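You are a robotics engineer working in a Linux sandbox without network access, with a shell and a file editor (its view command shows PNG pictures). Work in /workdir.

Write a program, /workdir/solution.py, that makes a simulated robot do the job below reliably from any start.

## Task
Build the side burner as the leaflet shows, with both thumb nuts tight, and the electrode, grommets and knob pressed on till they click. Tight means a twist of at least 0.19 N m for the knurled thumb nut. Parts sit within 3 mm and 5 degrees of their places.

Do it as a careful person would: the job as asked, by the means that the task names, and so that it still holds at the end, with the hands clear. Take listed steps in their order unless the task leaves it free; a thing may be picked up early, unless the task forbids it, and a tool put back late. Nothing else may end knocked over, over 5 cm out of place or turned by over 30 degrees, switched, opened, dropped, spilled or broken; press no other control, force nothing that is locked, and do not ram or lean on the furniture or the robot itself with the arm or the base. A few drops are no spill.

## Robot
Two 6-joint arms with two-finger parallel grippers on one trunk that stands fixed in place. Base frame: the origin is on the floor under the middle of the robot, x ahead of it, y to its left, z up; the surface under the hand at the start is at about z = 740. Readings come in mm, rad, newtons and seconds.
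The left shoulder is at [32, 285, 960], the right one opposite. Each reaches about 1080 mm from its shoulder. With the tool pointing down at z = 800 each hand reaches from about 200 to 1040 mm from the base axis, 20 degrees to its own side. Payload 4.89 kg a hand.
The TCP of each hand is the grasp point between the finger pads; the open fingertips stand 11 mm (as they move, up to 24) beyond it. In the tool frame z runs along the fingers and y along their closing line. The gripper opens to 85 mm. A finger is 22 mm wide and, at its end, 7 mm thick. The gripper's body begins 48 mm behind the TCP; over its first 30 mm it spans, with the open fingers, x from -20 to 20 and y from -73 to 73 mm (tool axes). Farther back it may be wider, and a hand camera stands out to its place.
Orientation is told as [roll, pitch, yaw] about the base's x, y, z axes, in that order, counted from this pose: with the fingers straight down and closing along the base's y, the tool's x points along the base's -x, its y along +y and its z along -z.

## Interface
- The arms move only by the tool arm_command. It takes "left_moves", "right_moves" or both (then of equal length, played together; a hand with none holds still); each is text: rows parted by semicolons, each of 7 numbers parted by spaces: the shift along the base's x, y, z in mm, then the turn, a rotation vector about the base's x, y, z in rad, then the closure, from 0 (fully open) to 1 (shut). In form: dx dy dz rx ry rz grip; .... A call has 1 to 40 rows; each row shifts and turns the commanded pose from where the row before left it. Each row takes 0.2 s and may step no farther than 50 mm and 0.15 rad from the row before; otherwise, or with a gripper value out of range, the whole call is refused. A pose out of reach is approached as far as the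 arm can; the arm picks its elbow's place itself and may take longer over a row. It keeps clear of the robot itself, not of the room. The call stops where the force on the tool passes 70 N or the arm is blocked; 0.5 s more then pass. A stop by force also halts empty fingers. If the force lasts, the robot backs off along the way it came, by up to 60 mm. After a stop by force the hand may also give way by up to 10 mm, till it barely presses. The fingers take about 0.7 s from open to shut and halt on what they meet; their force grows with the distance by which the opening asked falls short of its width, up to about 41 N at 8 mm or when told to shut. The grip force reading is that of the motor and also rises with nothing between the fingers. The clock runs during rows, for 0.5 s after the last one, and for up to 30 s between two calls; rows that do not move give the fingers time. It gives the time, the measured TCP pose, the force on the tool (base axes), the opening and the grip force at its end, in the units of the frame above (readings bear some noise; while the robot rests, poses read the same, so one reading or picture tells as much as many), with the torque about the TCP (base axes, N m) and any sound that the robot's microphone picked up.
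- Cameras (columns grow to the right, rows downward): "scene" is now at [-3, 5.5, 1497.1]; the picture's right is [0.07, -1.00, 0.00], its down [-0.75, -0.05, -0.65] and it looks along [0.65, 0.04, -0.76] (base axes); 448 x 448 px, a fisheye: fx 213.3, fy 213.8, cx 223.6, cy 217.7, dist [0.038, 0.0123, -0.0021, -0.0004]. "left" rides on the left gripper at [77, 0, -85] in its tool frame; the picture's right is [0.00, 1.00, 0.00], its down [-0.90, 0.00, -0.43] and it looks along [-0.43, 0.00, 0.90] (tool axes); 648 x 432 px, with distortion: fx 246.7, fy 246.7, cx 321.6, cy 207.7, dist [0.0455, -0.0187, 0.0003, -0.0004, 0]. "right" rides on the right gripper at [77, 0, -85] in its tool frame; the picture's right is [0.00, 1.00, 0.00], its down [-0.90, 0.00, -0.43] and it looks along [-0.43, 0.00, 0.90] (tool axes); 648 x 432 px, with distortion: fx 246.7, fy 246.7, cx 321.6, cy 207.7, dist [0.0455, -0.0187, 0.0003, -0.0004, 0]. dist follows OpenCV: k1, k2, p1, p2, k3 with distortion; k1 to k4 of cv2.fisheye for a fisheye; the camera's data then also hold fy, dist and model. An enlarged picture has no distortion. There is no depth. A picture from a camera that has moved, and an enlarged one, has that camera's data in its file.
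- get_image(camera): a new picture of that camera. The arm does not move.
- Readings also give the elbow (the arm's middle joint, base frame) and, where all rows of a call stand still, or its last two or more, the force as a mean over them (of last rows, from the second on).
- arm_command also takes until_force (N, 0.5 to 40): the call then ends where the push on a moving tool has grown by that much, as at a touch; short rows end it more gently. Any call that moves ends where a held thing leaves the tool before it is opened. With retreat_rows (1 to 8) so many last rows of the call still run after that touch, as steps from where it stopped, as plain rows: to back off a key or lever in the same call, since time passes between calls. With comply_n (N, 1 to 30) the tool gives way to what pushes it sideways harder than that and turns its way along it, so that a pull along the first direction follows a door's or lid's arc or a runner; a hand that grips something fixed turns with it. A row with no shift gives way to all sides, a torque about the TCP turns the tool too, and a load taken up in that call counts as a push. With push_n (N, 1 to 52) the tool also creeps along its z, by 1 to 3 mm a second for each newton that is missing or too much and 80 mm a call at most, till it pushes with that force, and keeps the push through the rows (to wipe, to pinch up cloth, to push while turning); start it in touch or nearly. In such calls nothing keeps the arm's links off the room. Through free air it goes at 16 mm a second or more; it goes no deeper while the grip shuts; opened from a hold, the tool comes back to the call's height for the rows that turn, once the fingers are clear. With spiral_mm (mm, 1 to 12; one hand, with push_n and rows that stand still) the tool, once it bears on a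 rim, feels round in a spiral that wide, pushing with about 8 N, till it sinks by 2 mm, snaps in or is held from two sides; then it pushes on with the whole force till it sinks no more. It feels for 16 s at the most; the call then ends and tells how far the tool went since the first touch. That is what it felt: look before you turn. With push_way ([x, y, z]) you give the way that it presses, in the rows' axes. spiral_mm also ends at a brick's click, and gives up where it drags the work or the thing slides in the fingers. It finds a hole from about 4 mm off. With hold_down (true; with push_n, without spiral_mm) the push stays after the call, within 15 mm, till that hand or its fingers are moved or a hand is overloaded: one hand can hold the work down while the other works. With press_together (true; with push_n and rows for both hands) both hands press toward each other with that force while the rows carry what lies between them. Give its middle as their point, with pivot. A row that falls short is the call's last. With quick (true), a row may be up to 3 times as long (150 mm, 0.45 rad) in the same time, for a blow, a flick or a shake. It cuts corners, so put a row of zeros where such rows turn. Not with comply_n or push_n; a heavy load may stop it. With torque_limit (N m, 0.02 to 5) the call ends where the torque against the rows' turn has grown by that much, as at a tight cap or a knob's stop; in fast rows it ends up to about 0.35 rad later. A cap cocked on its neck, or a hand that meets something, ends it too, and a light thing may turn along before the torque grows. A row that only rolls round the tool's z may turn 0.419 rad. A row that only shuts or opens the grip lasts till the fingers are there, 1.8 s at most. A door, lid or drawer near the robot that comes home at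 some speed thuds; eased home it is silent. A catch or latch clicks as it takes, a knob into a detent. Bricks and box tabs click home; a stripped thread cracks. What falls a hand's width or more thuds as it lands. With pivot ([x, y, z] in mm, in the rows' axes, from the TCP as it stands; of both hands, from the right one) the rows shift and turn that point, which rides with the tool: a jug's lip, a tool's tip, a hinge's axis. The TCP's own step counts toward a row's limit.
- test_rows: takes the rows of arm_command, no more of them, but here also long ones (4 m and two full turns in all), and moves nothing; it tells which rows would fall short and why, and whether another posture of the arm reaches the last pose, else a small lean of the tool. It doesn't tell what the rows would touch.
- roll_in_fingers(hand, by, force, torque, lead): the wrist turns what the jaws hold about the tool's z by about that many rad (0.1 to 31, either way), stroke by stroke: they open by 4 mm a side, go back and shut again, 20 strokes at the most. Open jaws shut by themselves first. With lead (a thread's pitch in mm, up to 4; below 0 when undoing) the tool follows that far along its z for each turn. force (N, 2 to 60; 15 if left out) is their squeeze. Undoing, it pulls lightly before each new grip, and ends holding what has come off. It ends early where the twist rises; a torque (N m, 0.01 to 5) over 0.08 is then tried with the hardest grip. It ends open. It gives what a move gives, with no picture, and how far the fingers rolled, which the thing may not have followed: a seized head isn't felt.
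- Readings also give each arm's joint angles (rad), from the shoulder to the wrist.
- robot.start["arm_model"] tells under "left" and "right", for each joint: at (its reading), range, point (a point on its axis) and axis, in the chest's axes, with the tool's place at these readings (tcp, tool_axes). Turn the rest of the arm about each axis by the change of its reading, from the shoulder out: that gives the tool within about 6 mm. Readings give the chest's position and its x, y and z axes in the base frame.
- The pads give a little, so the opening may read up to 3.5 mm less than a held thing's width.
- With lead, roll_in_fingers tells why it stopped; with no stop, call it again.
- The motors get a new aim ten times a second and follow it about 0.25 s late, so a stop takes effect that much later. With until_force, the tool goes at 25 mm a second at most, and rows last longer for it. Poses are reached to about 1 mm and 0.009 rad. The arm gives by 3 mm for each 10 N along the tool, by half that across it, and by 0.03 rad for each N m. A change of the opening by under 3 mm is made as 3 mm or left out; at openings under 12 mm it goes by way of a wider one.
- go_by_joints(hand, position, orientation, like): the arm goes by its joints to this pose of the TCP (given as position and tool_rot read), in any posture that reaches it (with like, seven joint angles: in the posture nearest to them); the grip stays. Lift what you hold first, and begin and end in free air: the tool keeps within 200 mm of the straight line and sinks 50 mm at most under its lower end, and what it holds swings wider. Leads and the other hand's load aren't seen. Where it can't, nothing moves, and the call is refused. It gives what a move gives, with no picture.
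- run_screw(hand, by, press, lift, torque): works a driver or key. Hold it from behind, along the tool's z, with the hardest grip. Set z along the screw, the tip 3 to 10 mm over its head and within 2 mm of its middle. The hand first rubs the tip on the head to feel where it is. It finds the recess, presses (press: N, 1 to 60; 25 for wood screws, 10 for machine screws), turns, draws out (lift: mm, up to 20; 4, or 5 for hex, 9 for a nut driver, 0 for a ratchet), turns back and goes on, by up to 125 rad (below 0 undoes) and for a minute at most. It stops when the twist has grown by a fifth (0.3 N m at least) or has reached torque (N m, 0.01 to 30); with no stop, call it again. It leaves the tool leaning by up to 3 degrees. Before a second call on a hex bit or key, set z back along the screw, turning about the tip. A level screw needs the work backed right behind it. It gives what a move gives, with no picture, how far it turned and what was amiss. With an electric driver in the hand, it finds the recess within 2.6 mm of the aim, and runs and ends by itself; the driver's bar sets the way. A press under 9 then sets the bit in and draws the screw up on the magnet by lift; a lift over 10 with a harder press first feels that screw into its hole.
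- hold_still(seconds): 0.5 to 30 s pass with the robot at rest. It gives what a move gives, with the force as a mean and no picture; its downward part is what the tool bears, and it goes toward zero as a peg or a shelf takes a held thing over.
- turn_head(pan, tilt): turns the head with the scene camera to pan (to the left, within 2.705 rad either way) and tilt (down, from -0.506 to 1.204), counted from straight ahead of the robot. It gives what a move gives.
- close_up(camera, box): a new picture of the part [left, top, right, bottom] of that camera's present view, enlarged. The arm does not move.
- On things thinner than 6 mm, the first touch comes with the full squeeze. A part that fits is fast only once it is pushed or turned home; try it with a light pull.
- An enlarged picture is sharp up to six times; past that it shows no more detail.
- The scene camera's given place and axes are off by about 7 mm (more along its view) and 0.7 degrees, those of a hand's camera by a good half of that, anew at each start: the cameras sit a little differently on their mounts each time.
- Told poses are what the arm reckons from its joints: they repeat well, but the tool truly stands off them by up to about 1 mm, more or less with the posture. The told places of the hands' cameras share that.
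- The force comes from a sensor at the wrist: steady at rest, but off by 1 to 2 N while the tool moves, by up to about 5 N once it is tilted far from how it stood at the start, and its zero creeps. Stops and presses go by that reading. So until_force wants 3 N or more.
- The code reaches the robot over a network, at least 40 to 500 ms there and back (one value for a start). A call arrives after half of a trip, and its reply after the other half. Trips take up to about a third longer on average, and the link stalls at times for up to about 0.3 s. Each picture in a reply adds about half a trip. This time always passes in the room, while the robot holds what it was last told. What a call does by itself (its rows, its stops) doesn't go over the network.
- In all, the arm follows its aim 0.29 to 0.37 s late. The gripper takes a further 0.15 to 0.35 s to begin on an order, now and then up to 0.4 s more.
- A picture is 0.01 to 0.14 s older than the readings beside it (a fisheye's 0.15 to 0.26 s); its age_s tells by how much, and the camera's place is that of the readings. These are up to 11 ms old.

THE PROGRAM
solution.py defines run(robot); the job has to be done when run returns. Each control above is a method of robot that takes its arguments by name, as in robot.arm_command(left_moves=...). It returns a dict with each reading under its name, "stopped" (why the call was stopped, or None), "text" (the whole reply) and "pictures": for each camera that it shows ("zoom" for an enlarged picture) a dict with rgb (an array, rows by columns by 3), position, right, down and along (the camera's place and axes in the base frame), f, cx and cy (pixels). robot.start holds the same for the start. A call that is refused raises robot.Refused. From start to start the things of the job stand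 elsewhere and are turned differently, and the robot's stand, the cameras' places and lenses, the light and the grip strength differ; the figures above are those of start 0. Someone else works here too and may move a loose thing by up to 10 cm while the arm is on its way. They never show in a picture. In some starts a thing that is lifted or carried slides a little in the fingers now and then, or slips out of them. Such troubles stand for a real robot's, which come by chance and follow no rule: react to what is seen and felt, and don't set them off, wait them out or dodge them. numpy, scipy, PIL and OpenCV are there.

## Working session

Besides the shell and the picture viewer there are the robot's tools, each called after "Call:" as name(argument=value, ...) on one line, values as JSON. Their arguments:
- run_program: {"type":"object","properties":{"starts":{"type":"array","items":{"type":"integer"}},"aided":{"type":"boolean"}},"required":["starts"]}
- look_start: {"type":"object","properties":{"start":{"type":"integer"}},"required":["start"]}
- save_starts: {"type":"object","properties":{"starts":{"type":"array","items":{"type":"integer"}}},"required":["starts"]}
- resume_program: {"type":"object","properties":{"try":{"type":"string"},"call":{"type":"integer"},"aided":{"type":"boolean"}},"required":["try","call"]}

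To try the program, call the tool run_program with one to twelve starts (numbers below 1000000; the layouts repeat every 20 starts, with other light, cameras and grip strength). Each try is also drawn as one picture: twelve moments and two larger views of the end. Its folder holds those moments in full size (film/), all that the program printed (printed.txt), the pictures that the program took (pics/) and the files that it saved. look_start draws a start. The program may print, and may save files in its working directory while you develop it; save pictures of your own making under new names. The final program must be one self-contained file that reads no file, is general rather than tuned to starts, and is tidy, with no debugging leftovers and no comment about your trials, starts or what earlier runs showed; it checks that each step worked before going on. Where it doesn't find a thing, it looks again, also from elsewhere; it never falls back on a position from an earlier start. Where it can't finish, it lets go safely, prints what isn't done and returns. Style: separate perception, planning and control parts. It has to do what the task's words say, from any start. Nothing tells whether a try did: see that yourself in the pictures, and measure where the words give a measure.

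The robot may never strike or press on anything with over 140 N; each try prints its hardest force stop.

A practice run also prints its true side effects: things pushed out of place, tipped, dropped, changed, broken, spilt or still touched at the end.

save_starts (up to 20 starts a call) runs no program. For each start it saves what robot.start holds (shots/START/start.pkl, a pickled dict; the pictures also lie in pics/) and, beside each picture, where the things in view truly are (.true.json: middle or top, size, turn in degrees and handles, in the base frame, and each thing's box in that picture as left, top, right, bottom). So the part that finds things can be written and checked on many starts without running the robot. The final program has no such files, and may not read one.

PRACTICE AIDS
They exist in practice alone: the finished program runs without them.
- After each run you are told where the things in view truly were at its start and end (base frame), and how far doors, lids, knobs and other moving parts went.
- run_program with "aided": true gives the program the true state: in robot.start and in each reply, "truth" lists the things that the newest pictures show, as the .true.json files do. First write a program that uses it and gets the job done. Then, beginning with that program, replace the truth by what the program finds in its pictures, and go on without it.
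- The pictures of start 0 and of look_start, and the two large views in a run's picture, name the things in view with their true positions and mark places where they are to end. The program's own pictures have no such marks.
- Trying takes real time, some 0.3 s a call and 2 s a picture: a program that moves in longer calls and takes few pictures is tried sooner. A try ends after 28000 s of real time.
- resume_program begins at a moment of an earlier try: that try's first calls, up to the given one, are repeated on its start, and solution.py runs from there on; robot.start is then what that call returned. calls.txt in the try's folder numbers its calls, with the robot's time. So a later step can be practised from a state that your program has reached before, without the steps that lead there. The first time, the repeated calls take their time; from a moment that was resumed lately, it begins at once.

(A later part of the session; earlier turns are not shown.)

```bash
cd /workdir/dev; for s in 103 104 119 108; do echo == $s; W=210 ./lg 021_start$s | grep -B4 -A1 "TROUBLE" | grep -v "^--\|scene\|roll\|  pan \|   held\|FORCE" | awk '/go in|to be seen/{n++} n<2' | head -32; done
```

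```text
== 103
c258 v98 t791 studied l pan support [811.4 455.8 767.5] moved [-0.6 0.0185 0.0] tilt 0. yaw 22.6 s 0.727 TRUE [3.6 1.2 -0.5] 0 -67. (740. 795.)
c258 v98 t791 == transfer pan support left cost 3.614 grasp [781.7 468.0 807.9] (-0.391 [0.0 0.0 0.0]) put [654.3 108.1 862.3] (-1.026 [0.0 0.0 0.0]) seat
c260 v99 t795     confirm [0.8 0.06 0.0] 0.52 0.7
c262 v99 t801 gripped l d [-0.2 0.5 0.3] r [-0.00239 0.00207 -0.0] F [-0.4 -1.5 -0.6] w 0. g [25.4]
c262 v99 t801 TROUBLE the fingers didn't get the pan support
c268 v101 t809 studied pan support NONE at [812.2 455.9 767.5] TRUE ((852. 405. 767.) 0 -68.) yaw 22.605
c268 v101 t809 TROUBLE the pan support isn't where it was seen
c298 v115 t854 == transfer pan support left cost 3.939 grasp [835.8 374.7 807.9] (1.16 [0.0 0.0 0.0]) put [654.3 108.1 862.3] (-1.026 [0.0 0.0 0.0]) seat
c300 v116 t859     confirm [0.6 -0.3 0.0] 0.55 0.74
c302 v116 t865 gripped l d [0.4 -0.0525 0.7] r [-0.00159 -0.00367 0.00311] F [-1.2 -1.0 -0.3] w 6. g [30.3]
c304 v116 t868    ~ arm_ stopped in row 5 (left hand): the held thing left the tool; the commanded pose is now the measured one
c304 v116 t868 TROUBLE the left hand was stopped (stopped in row 5 (left hand): the held thing left the tool; the commanded pose is now the measured one)
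c371 v144 t984 == transfer wind guard right cost 8.241 grasp [877.7 -295.0 796.3] (1.004 [0.2 -0.1 0.0]) put [763.8 174.3 846.2] (-0.244 [-0.0483 -0.2 0.0]) seat
c373 v145 t990     confirm [0.0 -0.9 0.0] 0.92 0.62
c375 v145 t996 gripped r d [0.4 0.3 -0.3] r [-0.00105 -0.00165 -0.00225] F [0.0 0.2 0.2] w 2.8 g [26.5]
c377 v145 t1000    ~ arm_ heard: thud | stopped in row 9 (right hand): the held thing left the tool; the commanded pose is now the measured one
c377 v145 t1000 TROUBLE the right hand was stopped (stopped in row 9 (right hand): the held thing left the tool; the commanded pose is now the measured one)
== 104
c76 v35 t164 studied l thumb nut [538.6 -9.3 747.5] moved [0.6 -0.5 0.0] tilt 0. yaw 0. s 0.669 TRUE [-1.6 -0.7 -0.5] 0 -145. (740. 755.)
c76 v35 t164 == transfer thumb nut left cost 3.573 grasp [538.6 -9.3 767.6] (-0.785 [0.0 0.0 0.0]) put [751.1 80.5 821.8] (-0.809 [0.0 0.0 0.0]) seat
c78 v36 t169     confirm [-0.4 -0.03 0.0] 0.72 0.76
c80 v36 t175 gripped l d [0.6 -0.0567 -0.0152] r [-0.00707 -0.0 0.0] F [-0.7 -0.8 -0.1] w 12.4 g [0.1]
c80 v36 t175 TROUBLE the fingers didn't get the thumb nut
c86 v38 t183 studied thumb nut NONE at [538.1 -9.3 747.5] TRUE ((900. -222. 747.) 0 108.) yaw 0.
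c86 v38 t183 TROUBLE the thumb nut isn't where it was seen
c133 v58 t432 screwed l d [-0.2 -0.2 3.4] r [-0.0146 -0.0185 0.6] F [0.0 -0.4 -0.4] w 36.3 g [0.0]
c136 v59 t435     sits [0.4 -0.0116 0.0] 0.59 -0.311
c136 v59 t435 built l thumb nut [750.5 80.7 801.7] moved [0.0 0.0 0.0] tilt 0. yaw -31.4 s 1. TRUE [-0.5 -0.7 -0.7] 0 151. (794. 809.)
c136 v59 t435 TROUBLE the thumb nut doesn't sit as it should
c140 v61 t440 studied thumb nut NONE at [750.5 80.7 801.7] TRUE ((750. 80. 801.) 0 151.) yaw -31.371
c140 v61 t440 TROUBLE the thumb nut isn't where it was seen
c188 v83 t526 held r thumb nut [749.4 79.6 831.9] moved [-0.0381 -0.2 0.3] tilt 0.5 yaw 28.8 s 1. TRUE [0.6 0.4 -1.9] 1 137. (823. 838.)
c191 v85 t529 touched r d [0.0195 0.0386 16.0] r [0.00154 0.00131 -0.0] F [0.8 1.2 0.3] w 24.8 g [43.3]
c192 v85 t531 TROUBLE the thumb nut doesn't go in
c220 v96 t579 held r thumb nut [747.9 80.4 832.2] moved [-0.0247 -0.1 0.4] tilt 0. yaw 58.6 s 1. TRUE [1.1 0.6 -1.2] 1 167. (823. 838.)
c223 v98 t582 touched r d [0.7 -0.1 16.3] r [-0.0 -0.0 0.0] F [1.5 0.9 0.7] w 24.8 g [43.5]
== 119
c76 v35 t149 studied l thumb nut [599.4 -13.8 747.5] moved [-0.5 1.0 0.0] tilt 0. yaw 0. s 0.643 TRUE [1.6 0.8 -0.5] 0 -79. (740. 755.)
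c76 v35 t149 == transfer thumb nut left cost 3.785 grasp [599.4 -13.8 767.6] (-0.785 [0.0 0.0 0.0]) put [800.7 100.3 821.6] (-0.724 [0.0 0.0 0.0]) seat
c78 v36 t153     confirm [0.2 0.2 0.0] 0.69 0.74
c80 v36 t159 gripped l d [0.1 0.4 -0.0814] r [-0.00354 0.00353 0.0014] F [0.3 -1.6 0.3] w 12.8 g [0.0]
c80 v36 t159 TROUBLE the fingers didn't get the thumb nut
c86 v38 t166 studied thumb nut NONE at [599.6 -13.6 747.5] TRUE ((599. -77. 747.) 0 -94.) yaw 0.
c86 v38 t166 TROUBLE the thumb nut isn't where it was seen
c120 v54 t228 == transfer thumb nut left cost 3.694 grasp [611.1 73.2 767.6] (-0.262 [0.0 0.0 0.0]) put [800.7 100.3 821.6] (-0.724 [0.0 0.0 0.0]) seat
c122 v55 t232     confirm [-0.03 0.6 0.0] 0.67 0.74
c124 v55 t238 gripped l d [0.2 -0.6 -0.5] r [0.000651 -0.00535 0.0048] F [0.0 -0.6 0.3] w 24.8 g [39.8]
c125 v55 t239    ~ arm_ stopped in row 3 (left hand): the held thing left the tool; the commanded pose is now the measured one
c125 v55 t239 TROUBLE the left hand was stopped (stopped in row 3 (left hand): the held thing left the tool; the commanded pose is now the measured one)
c199 v84 t699 screwed r d [0.4 -0.0995 3.5] r [-0.00275 -0.00487 -0.7] F [0.7 -1.6 -0.6] w 37.2 g [0.0]
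c202 v85 t702     sits [0.1 -0.0755 0.0] 0.588 -0.34
c202 v85 t702 built r thumb nut [808.6 -22.8 801.5] moved [0.0 0.0 0.0] tilt 0. yaw 18.1 s 1. TRUE [0.4 -0.2 -0.5] 0 -96. (794. 809.)
c202 v85 t702 TROUBLE the thumb nut doesn't sit as it should
c206 v87 t706 studied thumb nut NONE at [808.6 -22.8 801.5] TRUE ((809. -23. 801.) 0 -96.) yaw 18.083
c206 v87 t706 TROUBLE the thumb nut isn't where it was seen
c231 v99 t741 TROUBLE no thumb nut is to be seen within reach
== 108
c97 v42 t386 == transfer thumb nut right cost 3.485 grasp [560.9 -357.4 767.6] (1.309 [0.0 0.0 0.0]) put [716.5 26.3 821.7] (0.784 [0.0 0.0 0.0]) seat
c99 v43 t390     confirm [0.04 0.4 0.0] 0.67 0.69
c101 v43 t396 gripped r d [-0.0228 -0.3 0.3] r [-0.00193 0.000515 0.003] F [-0.3 0.3 0.3] w 24.4 g [32.2]
c103 v43 t398    ~ arm_ stopped in row 1 (right hand): the held thing left the tool; the commanded pose is now the measured one
c103 v43 t398 TROUBLE the right hand was stopped (stopped in row 1 (right hand): the held thing left the tool; the commanded pose is now the measured one)
c242 v90 t867 == transfer grommet right cost 3.599 grasp [700.4 -322.7 773.3] (0.262 [0.0 0.0 0.0]) put [646.4 16.9 816.3] (0.527 [0.0 0.0 0.0]) seat
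c244 v91 t870     confirm [-0.1 0.04 0.0] 0.76 0.84
c246 v91 t876 gripped r d [0.4 -0.3 0.5] r [0.00245 -0.00141 0.0] F [-0.2 0.0 0.6] w 14. g [11.1]
c248 v91 t881    ~ arm_ stopped in row 13 (right hand): the held thing left the tool; the commanded pose is now the measured one
c248 v91 t881 TROUBLE the right hand was stopped (stopped in row 13 (right hand): the held thing left the tool; the commanded pose is now the measured one)
c323 v120 t1054 eased r d [0.2 -0.5 -0.0743] r [0.00366 -0.00276 0.0] F [0.1 0.8 0.6] w 17.2 g [21.5]
c326 v121 t1057     sits [-0.2 -0.2 0.0] 0.786 0.757
c326 v121 t1057 built r grommet [786.3 19.0 792.6] moved [0.0 0.0 0.0] tilt 0. yaw 30.1 s 1. TRUE [-0.3 -1.0 0.4] 0 -122. (783. 802.)
c330 v123 t1061 studied r grommet [619.5 -53.3 749.5] moved [-0.1 0.0595 0.0] tilt 180. yaw 180. s 0.696 TRUE [-0.5 -0.7 -0.5] 180 13. (740. 759.)
c330 v123 t1061 TROUBLE no grommet is to be seen within reach
c359 v137 t1124 studied l grommet [619.1 -55.2 749.5] moved [-0.4 -1.8 0.0] tilt 180. yaw 180. s 0.701 TRUE [-0.0598 1.2 -0.5] 180 13. (740. 759.)
```

```bash
cd /workdir/dev; cat t11.py; ls ../runs/021_start108/*.pkl | tr '\n' ' '; grep -n "checkpoint" ../runs/021_start108/dbg.txt | sed -n 8,12p; grep "scene" ../runs/021_start108/dbg.txt | sed -n 3,4p
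```

```text
from t9 import *
class R_: pass
def hands(k):
    r=R_(); r.start=pickle.load(open(f'/workdir/shots/{k}/start.pkl','rb')); return [Hand(r,s) for s in('left','right')]
def one(k):
    H=hands(k); sc=scene(k); V,W,T,pan=prep(k)
    S_=Scene(sc[0].pose); S_.others=sc[1:]; S_.table=TableMap(W,sc[:2]); out=f'L{k}'; t00=time.time()
    for step in STEPS:
        for seat in step:
            th=min(S_.loose(seat.kind),key=lambda t:norm(t.middle-pan(seat.pose.p)))
            if th.kind.tumbles:
                axes=spin(bearing(th.pose.axis))@turn(EY*th.pose.tilt); th.pose=Pose(th.middle-axes@th.kind.middle,axes)
            o=''
            for i in range(4):
                t0=time.time(); tr=plan_step(H,th,seat,S_)
                if tr is None: o+=' NONE'; break
                g=th.pose@tr.hold; p=tr.target@tr.hold
                rt=Room(S_.around(th)).route(tr.hand.arm,g.shifted(UP*30),p.shifted(UP*tr.goal.rise),hand_blocks(tr.width)+load_blocks(th.kind,tr.hold))
                if tr.cost>7.5 or not tr.goal.seat or rt is None or i: o+=f" {tr.hand.side[0]}{tr.cost:.0f}({lean_of(g.R):.1f},{lean_of(p.R):.1f}){'' if rt else 'NOROUTE'}"+('' if tr.goal.seat else f'->{tr.target.p[:2].round()}T{tr.target.tilt:.1f}')+(f' {time.time()-t0:.0f}s' if time.time()-t0>4 else '')
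                if tr.goal.seat: break
                th.pose=tr.target
            if o: out+=' |'+th.kind.name.split()[-1][:4]+o
            S_.others.remove(th); S_.filled.append(seat)
    return out+f'  total {time.time()-t00:.0f}s'
if __name__=='__main__':
    import multiprocessing as mp
    with mp.Pool(2) as p:
        for r in p.imap(one,[int(a) for a in sys.argv[1:]] or range(20)): print(r,flush=True)
../runs/021_start108/state_105.pkl ../runs/021_start108/state_145.pkl ../runs/021_start108/state_160.pkl ../runs/021_start108/state_180.pkl ../runs/021_start108/state_195.pkl ../runs/021_start108/state_216.pkl ../runs/021_start108/state_237.pkl ../runs/021_start108/state_250.pkl ../runs/021_start108/state_301.pkl ../runs/021_start108/state_326.pkl ../runs/021_start108/state_330.pkl ../runs/021_start108/state_359.pkl ../runs/021_start108/state_388.pkl ../runs/021_start108/state_417.pkl ../runs/021_start108/state_446.pkl ../runs/021_start108/state_475.pkl ../runs/021_start108/state_504.pkl ../runs/021_start108/state_533.pkl ../runs/021_start108/state_54.pkl ../runs/021_start108/state_562.pkl ../runs/021_start108/state_591.pkl ../runs/021_start108/state_620.pkl ../runs/021_start108/state_72.pkl ../runs/021_start108/state_93.pkl ../runs/021_start108/views.pkl 99:c195 v74 t776 checkpoint
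118:c216 v81 t822 checkpoint
138:c237 v88 t856 checkpoint
146:c250 v91 t884 checkpoint
169:c301 v112 t995 checkpoint
c275 v103 t919 scene leaf[952.0 88.0 872.0]T0.0s0.67 boar[610.0 -211.0 753.0]T0.0s0.85 supp[738.0 379.0 768.0]T0.0s0.59 guar[761.0 -142.0 768.0]T0.0s0.62 guar[946.0 -335.0 768.0]T0.0s0.53 ring[516.0 533.0 749.0]T0.0s0.62 cap[589.0 385.0 748.0]T0.0s0.60 knob[515.0 -213.0 753.0]T0.0s0.43 grom[848.0 -324.0 750.0]T0.0s0.76 grom[523.0 -305.0 750.0]T0.0s0.70 grom[619.0 -53.0 750.0]T3.1s0.63
c355 v135 t1116 scene leaf[952.0 88.0 872.0]T0.0s0.67 boar[610.0 -211.0 753.0]T0.0s0.85 supp[738.0 379.0 768.0]T0.0s0.59 guar[761.0 -142.0 768.0]T0.0s0.62 guar[946.0 -335.0 768.0]T0.0s0.53 ring[516.0 533.0 749.0]T0.0s0.62 cap[589.0 385.0 748.0]T0.0s0.60 knob[515.0 -213.0 753.0]T0.0s0.43 grom[619.0 -53.0 750.0]T3.1s0.63
```

View /workdir/runs/021_start108/film.png

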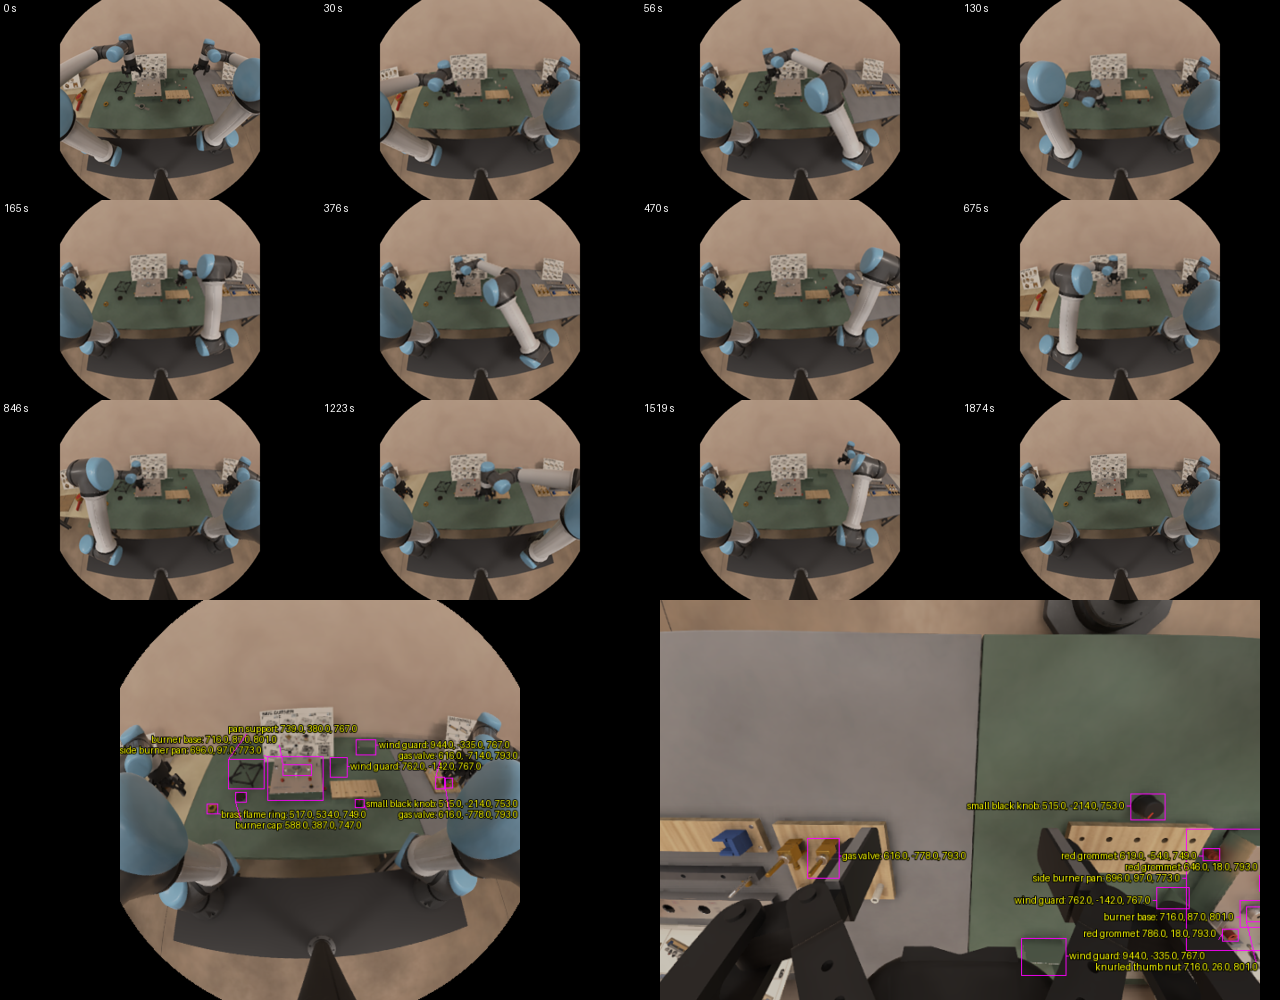

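```bash
cd /workdir/dev; ls; wc -l src/*.py; cat src/00_base.py src/10_shapes.py
```

```text
S.py
ba1.py
build.py
cam.py
dbg.py
e1.py
e2.py
e3.py
e4.py
e5.py
e6.py
e7.py
e8.py
f2.py
fitshape.py
k1.py
lg
mont.py
ov.py
r2.py
r3.py
rect.py
sh.py
src
t1.py
t10.py
t11.py
t12.py
t13.py
t2.py
t3.py
t4.py
t5.py
t6.py
t7.py
t8.py
t9.py
x1.py
x2.py
xl2.py
xlib.py
  118 src/00_base.py
  229 src/10_shapes.py
  130 src/15_kinds.py
  297 src/20_view.py
  390 src/30_find.py
   84 src/50_arm.py
  323 src/60_plan.py
  144 src/70_hand.py
  309 src/80_job.py
 2024 total
"""Builds the side burner as its leaflet shows.

Lengths are in mm, angles in rad, forces in N, all in the robot's base frame unless said otherwise.
The file has four parts: the things' shapes, perception, planning and control; the job comes last.
"""
import functools
import itertools
import math
import re
from dataclasses import dataclass, replace

import cv2
import numpy as np
from scipy.spatial.distance import cdist
from scipy.spatial.transform import Rotation

# ======================================================================================
# Geometry
# ======================================================================================

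EX, EY, UP = np.eye(3)
TOOL_DOWN = np.diag([-1.0, 1.0, -1.0])


def vec(*values):
    return np.array(values, float)


def norm(v):
    return float(np.linalg.norm(v))


def unit(v):
    v = np.asarray(v, float)
    return v / np.maximum(np.linalg.norm(v, axis=-1, keepdims=True), 1e-12)


def turn(rotvec):
    return cv2.Rodrigues(np.asarray(rotvec, float))[0]


def turn_of(matrix):
    return Rotation.from_matrix(matrix).as_rotvec()


def spin(angle):
    return turn(UP * angle)


def heading(angle):
    return vec(math.cos(angle), math.sin(angle), 0)


def bearing(v):
    return math.atan2(v[1], v[0])


def wrap(angle, period=2 * math.pi):
    return (angle + period / 2) % period - period / 2


def swing(a, b):
    """The rotation vector that takes the unit vector a to b by the shortest way."""
    axis = np.cross(a, b)
    if norm(axis) < 1e-9:
        return np.zeros(3) if a @ b > 0 else math.pi * unit(np.cross(a, EX + 0.1 * EY))
    return unit(axis) * math.atan2(norm(axis), a @ b)


class Pose:
    """A rigid transform: the place p and the axes R of a frame."""

    def __init__(self, p=(0, 0, 0), R=None):
        self.p = np.array(p, float)
        self.R = np.eye(3) if R is None else np.array(R, float)

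    def __call__(self, points):
        return np.asarray(points, float) @ self.R.T + self.p

    def __matmul__(self, other):
        return Pose(self(other.p), self.R @ other.R)

    def local(self, points):
        return (np.asarray(points, float) - self.p) @ self.R

    def inverse(self):
        return Pose(-self.p @ self.R, self.R.T)

    def shifted(self, shift):
        return Pose(self.p + shift, self.R)

    def nudged(self, twist, pivot=(0, 0, 0)):
        """Shifted by twist[:3] and turned by twist[3:] about the pivot, a point of its own frame."""
        R = turn(twist[3:]) @ self.R
        return Pose(self(pivot) + twist[:3] - R @ pivot, R)

    @property
    def axis(self):
        return self.R[:, 2]

    @property
    def yaw(self):
        return bearing(self.R[:, 0])

    @property
    def tilt(self):
        return math.acos(np.clip(self.R[2, 2], -1, 1))


def tool_axes(yaw, lean=(0, 0, 0)):
    """The tool's axes: fingers down, turned by yaw, then leant by a level rotation vector."""
    return turn(lean) @ spin(yaw) @ TOOL_DOWN


def yaw_and_lean(R):
    lean = swing(-UP, R[:, 2])
    return bearing((turn(-lean) @ R @ TOOL_DOWN)[:, 0]), lean


# ======================================================================================
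# Shapes
# ======================================================================================

class Block:
    """A box from low to high in a frame of its own."""

    def __init__(self, low, high, frame=Pose()):
        self.low, self.high = np.minimum(low, high).astype(float), np.maximum(low, high).astype(float)
        self.frame = frame

    def corners(self):
        return self.frame(list(itertools.product(*zip(self.low, self.high))))

    def edges(self, eye, pitch):
        points, tangents = [], []
        for k in range(3):
            i, j = (k + 1) % 3, (k + 2) % 3
            count = int((self.high[k] - self.low[k]) / pitch)
            for a, b in itertools.product((self.low[i], self.high[i]), (self.low[j], self.high[j])):
                line = np.zeros((count, 3))
                line[:, i], line[:, j] = a, b
                line[:, k] = np.linspace(self.low[k], self.high[k], count + 2)[1:-1]
                points.append(line)
                tangents.append(np.tile(self.frame.R[:, k], (count, 1)))
        return self.frame(np.vstack(points)), np.vstack(tangents)

    def hides(self, points, eye, margin=-0.15):
        start = self.frame.local(points)
        way = self.frame.local(eye) - start
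        way = np.where(np.abs(way) < 1e-9, 1e-9, way)
        a, b = (self.low - margin - start) / way, (self.high + margin - start) / way
        enter, leave = np.minimum(a, b).max(-1), np.maximum(a, b).min(-1)
        return (enter < leave) & (leave > 0) & (enter < 1)

    def distance(self, points):
        local = self.frame.local(points)
        out = np.maximum(self.low - local, local - self.high)
        return np.linalg.norm(np.maximum(out, 0), axis=-1) + np.minimum(out.max(-1), 0)

    def skin(self, pitch):
        axes = [np.linspace(a, b, int(math.ceil((b - a) / pitch)) + 1) for a, b in zip(self.low, self.high)]
        grid = np.stack(np.meshgrid(*axes, indexing="ij"), -1).reshape(-1, 3)
        return self.frame(grid[((grid == self.low) | (grid == self.high)).any(1)])


class Lathe:
    """A turned solid about a vertical axis: (radius, height) corners of its outside and of its bore."""

    def __init__(self, outside, bore=(), at=(0, 0, 0)):
        self.outside, self.bore = np.array(outside, float), np.array(bore, float).reshape(-1, 2)
        self.at = np.array(at, float)

    def _circles(self, corners, pitch):
        points, tangents = [], []
        for radius, height in corners:
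            angle = np.linspace(0, 2 * math.pi, max(10, int(2 * math.pi * radius / pitch)), endpoint=False)
            cos, sin = np.cos(angle), np.sin(angle)
            points.append(np.c_[radius * cos, radius * sin, 0 * cos + height])
            tangents.append(np.c_[-sin, cos, 0 * cos])
        return points, tangents

    def edges(self, eye, pitch):
        points, tangents = self._circles(np.vstack([self.outside, self.bore]), pitch)
        eye = eye - self.at
        for (r0, z0), (r1, z1) in zip(self.outside, self.outside[1:]):
            if z1 - z0 < 2:
                continue
            cosine = (r0 + (r1 - r0) * (eye[2] - z0) / (z1 - z0)) / max(norm(eye[:2]), 1e-6)
            if abs(cosine) < 1:
                part = np.linspace(0, 1, int((z1 - z0) / pitch) + 3)[1:-1, None]
                for side in (-1, 1):
                    out = heading(bearing(eye) + side * math.acos(cosine))
                    low, high = out * r0 + UP * z0, out * r1 + UP * z1
                    points.append(low + part * (high - low))
                    tangents.append(np.tile(unit(high - low), (len(part), 1)))
        return np.vstack(points) + self.at, np.vstack(tangents)

    def hides(self, points, eye):
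        radius, low, high = self.outside[:, 0].max(), self.outside[0, 1], self.outside[-1, 1]
        span, way = math.hypot(radius, (high - low) / 2), unit(eye - points)
        to_middle = self.at + UP * (low + high) / 2 - points
        nearest = np.sum(to_middle * way, -1)
        hidden = np.sum(to_middle ** 2, -1) - nearest ** 2 < span ** 2
        along = np.maximum(nearest[hidden, None] + np.linspace(-span, span, 40), 0.3)
        along = np.c_[along, np.tile([0.6, 1.2], (len(along), 1))]
        probe = (points - self.at)[hidden, None] + along[..., None] * way[hidden, None]
        r, z = np.hypot(probe[..., 0], probe[..., 1]), probe[..., 2]
        solid = (z > low + 0.1) & (z < high - 0.1) & (r < np.interp(z, *self.outside.T[::-1]) - 0.12)
        if len(self.bore):
            solid &= r > np.interp(z, *self.bore.T[::-1], left=-1) + 0.12
        hidden[hidden] = solid.any(1)
        return hidden

    def skin(self, pitch):
        outline = np.vstack([[0, self.outside[0, 1]], self.outside, [0, self.outside[-1, 1]]])
        rings = [np.linspace(a, b, int(norm(b - a) / pitch) + 1, endpoint=False)
                 for a, b in zip(outline, outline[1:])]
        return np.vstack(self._circles(np.vstack(rings), pitch)[0]) + self.at


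class Mark:
    """An outline on a surface, such as a hole's rim: seen, but hiding nothing."""

    def __init__(self, corners, closed=True):
        self.corners = np.array([*corners, corners[0]] if closed else corners, float)

    @classmethod
    def circle(cls, middle, radius):
        return cls([middle + radius * heading(a) for a in np.linspace(0, 2 * math.pi, 24, endpoint=False)])

    def edges(self, eye, pitch):
        points, tangents = [], []
        for a, b in zip(self.corners, self.corners[1:]):
            count = max(1, int(norm(b - a) / pitch))
            points.append(a + (np.arange(count)[:, None] + 0.5) / count * (b - a))
            tangents.append(np.tile(unit(b - a), (count, 1)))
        return np.vstack(points), np.vstack(tangents)


class Shape:
    """Solids and marks in a thing's frame, whose z is up when the thing stands as it is built in.

    Of a plain shape only the marks are looked for; with line_width they are bright lines rather than edges.
    """

    def __init__(self, solids, marks=(), pitch=1.0, plain=False, line_width=None):
        self.solids, self.pitch, self.line_width = list(solids), pitch, line_width
        self.drawn = list(marks) if plain else self.solids + list(marks)
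        self.skin = np.vstack([solid.skin(max(2.0, pitch)) for solid in self.solids])

    def hides(self, points, eye):
        return np.any([solid.hides(points, eye) for solid in self.solids], 0)

    def edges(self, eye):
        """Points on the edges that can be seen from eye, and the edges' directions there."""
        points, tangents = map(np.vstack, zip(*[part.edges(eye, self.pitch) for part in self.drawn]))
        seen = ~self.hides(points, eye)
        return points[seen], tangents[seen]


class Squashed:
    """A shape that is squeezed to a share of its width along a direction."""

    def __init__(self, shape, direction, share):
        self.shape, self.pitch, self.line_width = shape, shape.pitch, shape.line_width
        self.squeeze = np.eye(3) - (1 - share) * np.outer(direction, direction)
        self.relax, self.skin = np.linalg.inv(self.squeeze), shape.skin @ self.squeeze

    def hides(self, points, eye):
        return self.shape.hides(points @ self.relax, eye @ self.relax)

    def edges(self, eye):
        points, tangents = self.shape.edges(eye @ self.relax)
        return points @ self.squeeze, unit(tangents @ self.squeeze)


def rectangle(low, high, z):
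    return Mark([(low[0], low[1], z), (high[0], low[1], z), (high[0], high[1], z), (low[0], high[1], z)])


# The pan's frame lies in its top, at the gas jet; y runs to the wind guards' side.
TABLE_Z, PAN_HEIGHT, BOARD_HEIGHT = 740.0, 50.0, 14.0
STUDS = [vec(-62, 0, 0), vec(62, 0, 0)]
STUD_HEIGHT, STUD_PITCH = 12.0, 1.0
ELECTRODE_HOLE = vec(0, -44, 0)
GROMMET_HOLES = [vec(-70, -70, 0), vec(70, -70, 0), vec(70, 70, 0), vec(-70, 70, 0)]
STEM = vec(75, -117, 0)
GUARD_CORNER, GUARD_LEG, GUARD_HEIGHT = vec(112, 97, 0), 101.0, 55.0
CLIPS = [Block((side * x0, y0, 0), (side * x1, y1, 12)) for side in (-1, 1)
         for x0, x1, y0, y1 in ((105, 119, 20, 40), (35, 55, 90, 104))]
PAN = Shape(
    [Block((-130, -150, -PAN_HEIGHT), (130, 110, 0)), Block((-151, -96, -32), (-130, -84, -20)), *CLIPS,
     Lathe([(4, 0), (4, 17)], at=STEM), *[Lathe([(3, 0), (3, STUD_HEIGHT)], at=stud) for stud in STUDS]],
    [rectangle((-130, -150), (130, 110), 0), Mark.circle(STEM + UP * 1.5, 11), Mark.circle(ELECTRODE_HOLE, 4.5),
     *[Mark.circle(hole, 5.5) for hole in GROMMET_HOLES]], pitch=5.0, plain=True)
BOARD = Shape(
    [Block((-125, -55, 0), (125, 55, BOARD_HEIGHT)),
     *[Lathe([(2.5, 0), (2.5, 12)], at=(x, -28, BOARD_HEIGHT)) for x in (35, 95)]],
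    [rectangle((-125, -55), (125, 55), BOARD_HEIGHT),
     *[Mark.circle(vec(x, 26, BOARD_HEIGHT), 5.5) for x in range(-100, 101, 50)]], pitch=4.0, plain=True)
LEAFLET_FACE = Pose(R=turn(EY * 0.612))
LEAFLET = Shape([Block((0, -210, 0), (3, 210, 324), LEAFLET_FACE), Block((0, -210, 0), (193, 210, 2))], pitch=10.0)

# Each part's frame has its origin in the middle of its underside (a guard's: under its corner).
BASE = Shape([Lathe([(27, 0), (27, 22)], [(20, 0), (20, 20.5), (21.5, 22)]),
              Block((24, -11, 0), (74, 11, 4)), Block((-74, -11, 0), (-24, 11, 4))],
             [Mark.circle(stud + UP * 4, 4) for stud in STUDS], pitch=2.0)
NUT = Shape([Lathe([(8, 0), (8, 4), (12.1, 4.01), (12.1, 14), (11.3, 15)], [(3.3, 0), (3.3, 15)])])
ELECTRODE = Shape([Lathe([(3, 0), (4, 1), (4, 9), (6, 9.01), (6, 31.5), (4.5, 33)]), Lathe([(1, 33), (1, 40)])])
GROMMET = Shape([Lathe([(4, 0), (5, 1), (5, 7), (9, 7.01), (9, 19)], [(3.7, 10), (3.7, 17.5), (5.2, 19)])])
RING = Shape([Lathe([(19, 0), (19, 6), (28.6, 6.01), (28.9, 18)], [(15, 0), (15, 16.5), (16.5, 18)])], pitch=2.0)
CAP = Shape([Lathe([(14, 0), (14, 6), (29, 6.01), (29, 13), (27, 15)])], pitch=2.0)
KNOB_TOP = 26.3   # its pointer runs along -x
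KNOB = Shape([Lathe([(19.3, 0), (19.9, 4), (18.2, 6), (17.1, 24), (15.1, KNOB_TOP)])], pitch=1.5)
SUPPORT = Shape(
    [solid for quarter in [Pose(R=spin(k * math.pi / 2)) for k in range(4)] for solid in (
        Lathe([(3.2, 0), (3.2, 7), (5.6, 7.01), (5.6, 52)], at=quarter(vec(70, 70, 0))),
        Block((-66, 67, 24), (66, 73, 35), quarter),
        Block((21, -2.7, 44), (100, 2.7, 55), quarter @ Pose(R=spin(math.pi / 4))))], pitch=3.0)
GUARD = Shape([Block((-0.75, -0.75, 0), (GUARD_LEG, 0.75, GUARD_HEIGHT)),
               Block((-0.75, -0.75, 0), (0.75, GUARD_LEG, GUARD_HEIGHT))],
              [Mark([(GUARD_LEG, 0, GUARD_HEIGHT), (0, 0, GUARD_HEIGHT), (0, GUARD_LEG, GUARD_HEIGHT)], False)],
              pitch=2.0, plain=True, line_width=1.5)

# The gripper, in the tool's frame.
FULL_OPENING = 85.0
CAMERA_ON_TOOL = Pose((76.7, 0, -84.5), turn(EY * -0.4446) @ spin(math.pi / 2))


def fingertip(opening):
    """How far the fingertips stand beyond the TCP."""
    return float(np.interp(opening, [0, 10, 25, 40, 55, 70, 85], [24.2, 24.5, 24.1, 22.7, 20.2, 16.7, 11.0]))


def finger_blocks(opening, closing_to=None):
    """The fingers and their links; with closing_to, the room that they sweep as they close."""
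    face, tip = opening / 2, fingertip(opening)
    pieces = [(11, face, face + 7, tip - 38, tip), (7.5, face + 7, face + 14, tip - 42, tip - 6),
              (19.5, face, face + 14, tip - 62, tip - 40), (13.5, face, face + 31, tip - 62, tip - 41),
              (20, 0, max(face + 33, 55), -78, tip - 62)]
    if closing_to is not None:
        pieces.append((11, closing_to / 2, closing_to / 2 + 7, tip - 38, fingertip(closing_to)))
    return [Block((-x, side * y0, z0), (x, side * y1, z1)) for x, y0, y1, z0, z1 in pieces for side in (-1, 1)]


BODY_BLOCKS = [Block((-39, -73, -150), (39, 73, -78)), Block((39, -30, -130), (102, 30, -72))]
```

```bash
cd /workdir/dev; cat src/15_kinds.py
```

```text
@dataclass(frozen=True, eq=False)
class Handle:
    """Where a thing can be gripped: across the y of frame, between two heights of that frame."""
    frame: Pose
    width: float
    low: float
    high: float
    length: float = 3.0   # of the patch that a pad can touch, along the frame's x
    cost: float = 0.0


def round_handles(width, low, high, rib_cost=0.0):
    """Handles all round a turned part; rib_cost is for those that put a pad on a rib on its x axis."""
    return tuple(Handle(Pose(R=spin(angle)), width, low, high, cost=rib_cost * (abs(math.sin(angle)) > 0.8))
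                 for angle in np.arange(24) * math.pi / 12)


def flat_handles(places, width, low, high):
    """Handles on straight walls; places holds each one's direction, distance from the origin and cost."""
    return tuple(Handle(Pose(distance * heading(angle), spin(angle + flip)), width, low, high, 16.0, cost)
                 for angle, distance, cost in places for flip in (0, math.pi))


@dataclass(frozen=True, eq=False)
class Kind:
    """A kind of thing: what it looks like, how many there are and where it can be gripped."""
    name: str
    shape: Shape
    colour: str             # None: it has no colour to go by
    count: int = 1
    sameness: int = 0       # in how many turns about its axis it looks the same; 0: round
    tumbles: bool = False   # may come to rest on its side or top
    shiny: bool = False     # shows its colour only on top
    handles: tuple = ()
    squeeze: float = 12.0   # by how much the opening asked falls short of its width

    def middle(self):
        return (self.shape.skin.min(0) + self.shape.skin.max(0)) / 2

    def radius(self):
        return float(np.linalg.norm(self.shape.skin - self.middle, axis=1).max())


PAN_KIND = Kind("pan", PAN, "pale", sameness=1)
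BOARD_KIND = Kind("parts board", BOARD, "wood", sameness=1)
LEAFLET_KIND = Kind("leaflet", LEAFLET, "pale", sameness=1)
BASE_KIND = Kind("burner base", BASE, "pale", sameness=2, handles=round_handles(54, 6, 22))
NUT_KIND = Kind("thumb nut", NUT, "pale", 2, tumbles=True, shiny=True, handles=round_handles(24.5, 4, 14.5))
ELECTRODE_KIND = Kind("electrode", ELECTRODE, "pale", tumbles=True, handles=round_handles(12, 9, 31.5))
GROMMET_KIND = Kind("grommet", GROMMET, "red", 4, tumbles=True, handles=round_handles(18, 7, 19), squeeze=8.0)
RING_KIND = Kind("flame ring", RING, "brass", handles=round_handles(57, 6, 18))
CAP_KIND = Kind("burner cap", CAP, "dark", handles=round_handles(58, 6, 13))
SUPPORT_KIND = Kind("pan support", SUPPORT, "dark", sameness=4,
                    handles=flat_handles([(math.pi / 4 + k * math.pi / 2, 32, 0) for k in range(4)], 6, 44, 55))
GUARD_KIND = Kind("wind guard", GUARD, None, 2, sameness=1,
                  handles=flat_handles([(angle, distance, cost) for angle in (0, math.pi / 2)
                                        for distance, cost in ((28, 0), (45, 1), (65, 3))], 1.5, 33, 55))
KNOB_KIND = Kind("knob", KNOB, "dark", tumbles=True, handles=round_handles(38, 5, 24, rib_cost=4.0))
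PART_KINDS = (BASE_KIND, NUT_KIND, ELECTRODE_KIND, GROMMET_KIND, RING_KIND, CAP_KIND, SUPPORT_KIND, GUARD_KIND,
              KNOB_KIND)


@dataclass(eq=False)
class Thing:
    kind: Kind
    pose: Pose
    score: float = 1.0

    @property
    def middle(self):
        return self.pose(self.kind.middle)

    @property
    def skin(self):
        return self.pose(self.kind.shape.skin)


@dataclass(frozen=True, eq=False)
class Seat:
    """A part's place in the pan's frame."""
    kind: Kind
    pose: Pose
    depth: float        # how far above that place the part first meets what it goes on
    floor: float        # the height, in the part's frame, that the fingers have to keep above
    fixing: str = "rest"
    turns: int = 24     # in how many turns about its axis it may go in
    free_gap: float = 2.5   # a touch higher above that place than this means that the part hasn't found its way in


STEPS = [
    [Seat(BASE_KIND, Pose(), STUD_HEIGHT, 6.0, turns=2)],
    [Seat(NUT_KIND, Pose(stud + UP * 4), STUD_HEIGHT - 4, 3.0, "screw", free_gap=7.3) for stud in STUDS],
    [Seat(ELECTRODE_KIND, Pose(ELECTRODE_HOLE - UP * 9), 9.0, 11.0, "press", free_gap=4.0)],
    [Seat(GROMMET_KIND, Pose(hole - UP * 7), 7.0, 9.0, "press", free_gap=3.5) for hole in GROMMET_HOLES],
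    [Seat(RING_KIND, Pose(UP * 16), 6.0, 7.0)],
    [Seat(CAP_KIND, Pose(UP * 28), 6.0, 7.0)],
    [Seat(SUPPORT_KIND, Pose(UP * 4.5), 7.5, 40.0, turns=4)],
    [Seat(GUARD_KIND, Pose(GUARD_CORNER * (side, 1, 1), spin(angle)), 12.0, 30.0, turns=1)
     for side, angle in ((1, math.pi), (-1, -math.pi / 2))],
    [Seat(KNOB_KIND, Pose(STEM + UP * 3), 14.0, 6.0, "press", turns=1, free_gap=5.0)],
]


class Scene:
    """What is known of the things on the table."""

    def __init__(self, pan):
        self.pan = Thing(PAN_KIND, pan)
        self.others = []    # the leaflet, the board and the loose parts
        self.filled = []    # the seats that have their part
        self.mistaken = []  # finds that a closer look didn't bear out
        self.table = None

    @property
    def built(self):
        return [Thing(seat.kind, self.pan.pose @ seat.pose) for seat in self.filled]

    def around(self, thing=None):
        """All things but this one."""
        return [other for other in (self.pan, *self.built, *self.others) if other is not thing]

    def loose(self, kind):
        return [thing for thing in self.others if thing.kind is kind]

    def missing(self, kind):
        return kind.count - len(self.loose(kind)) - sum(seat.kind is kind for seat in self.filled)
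```

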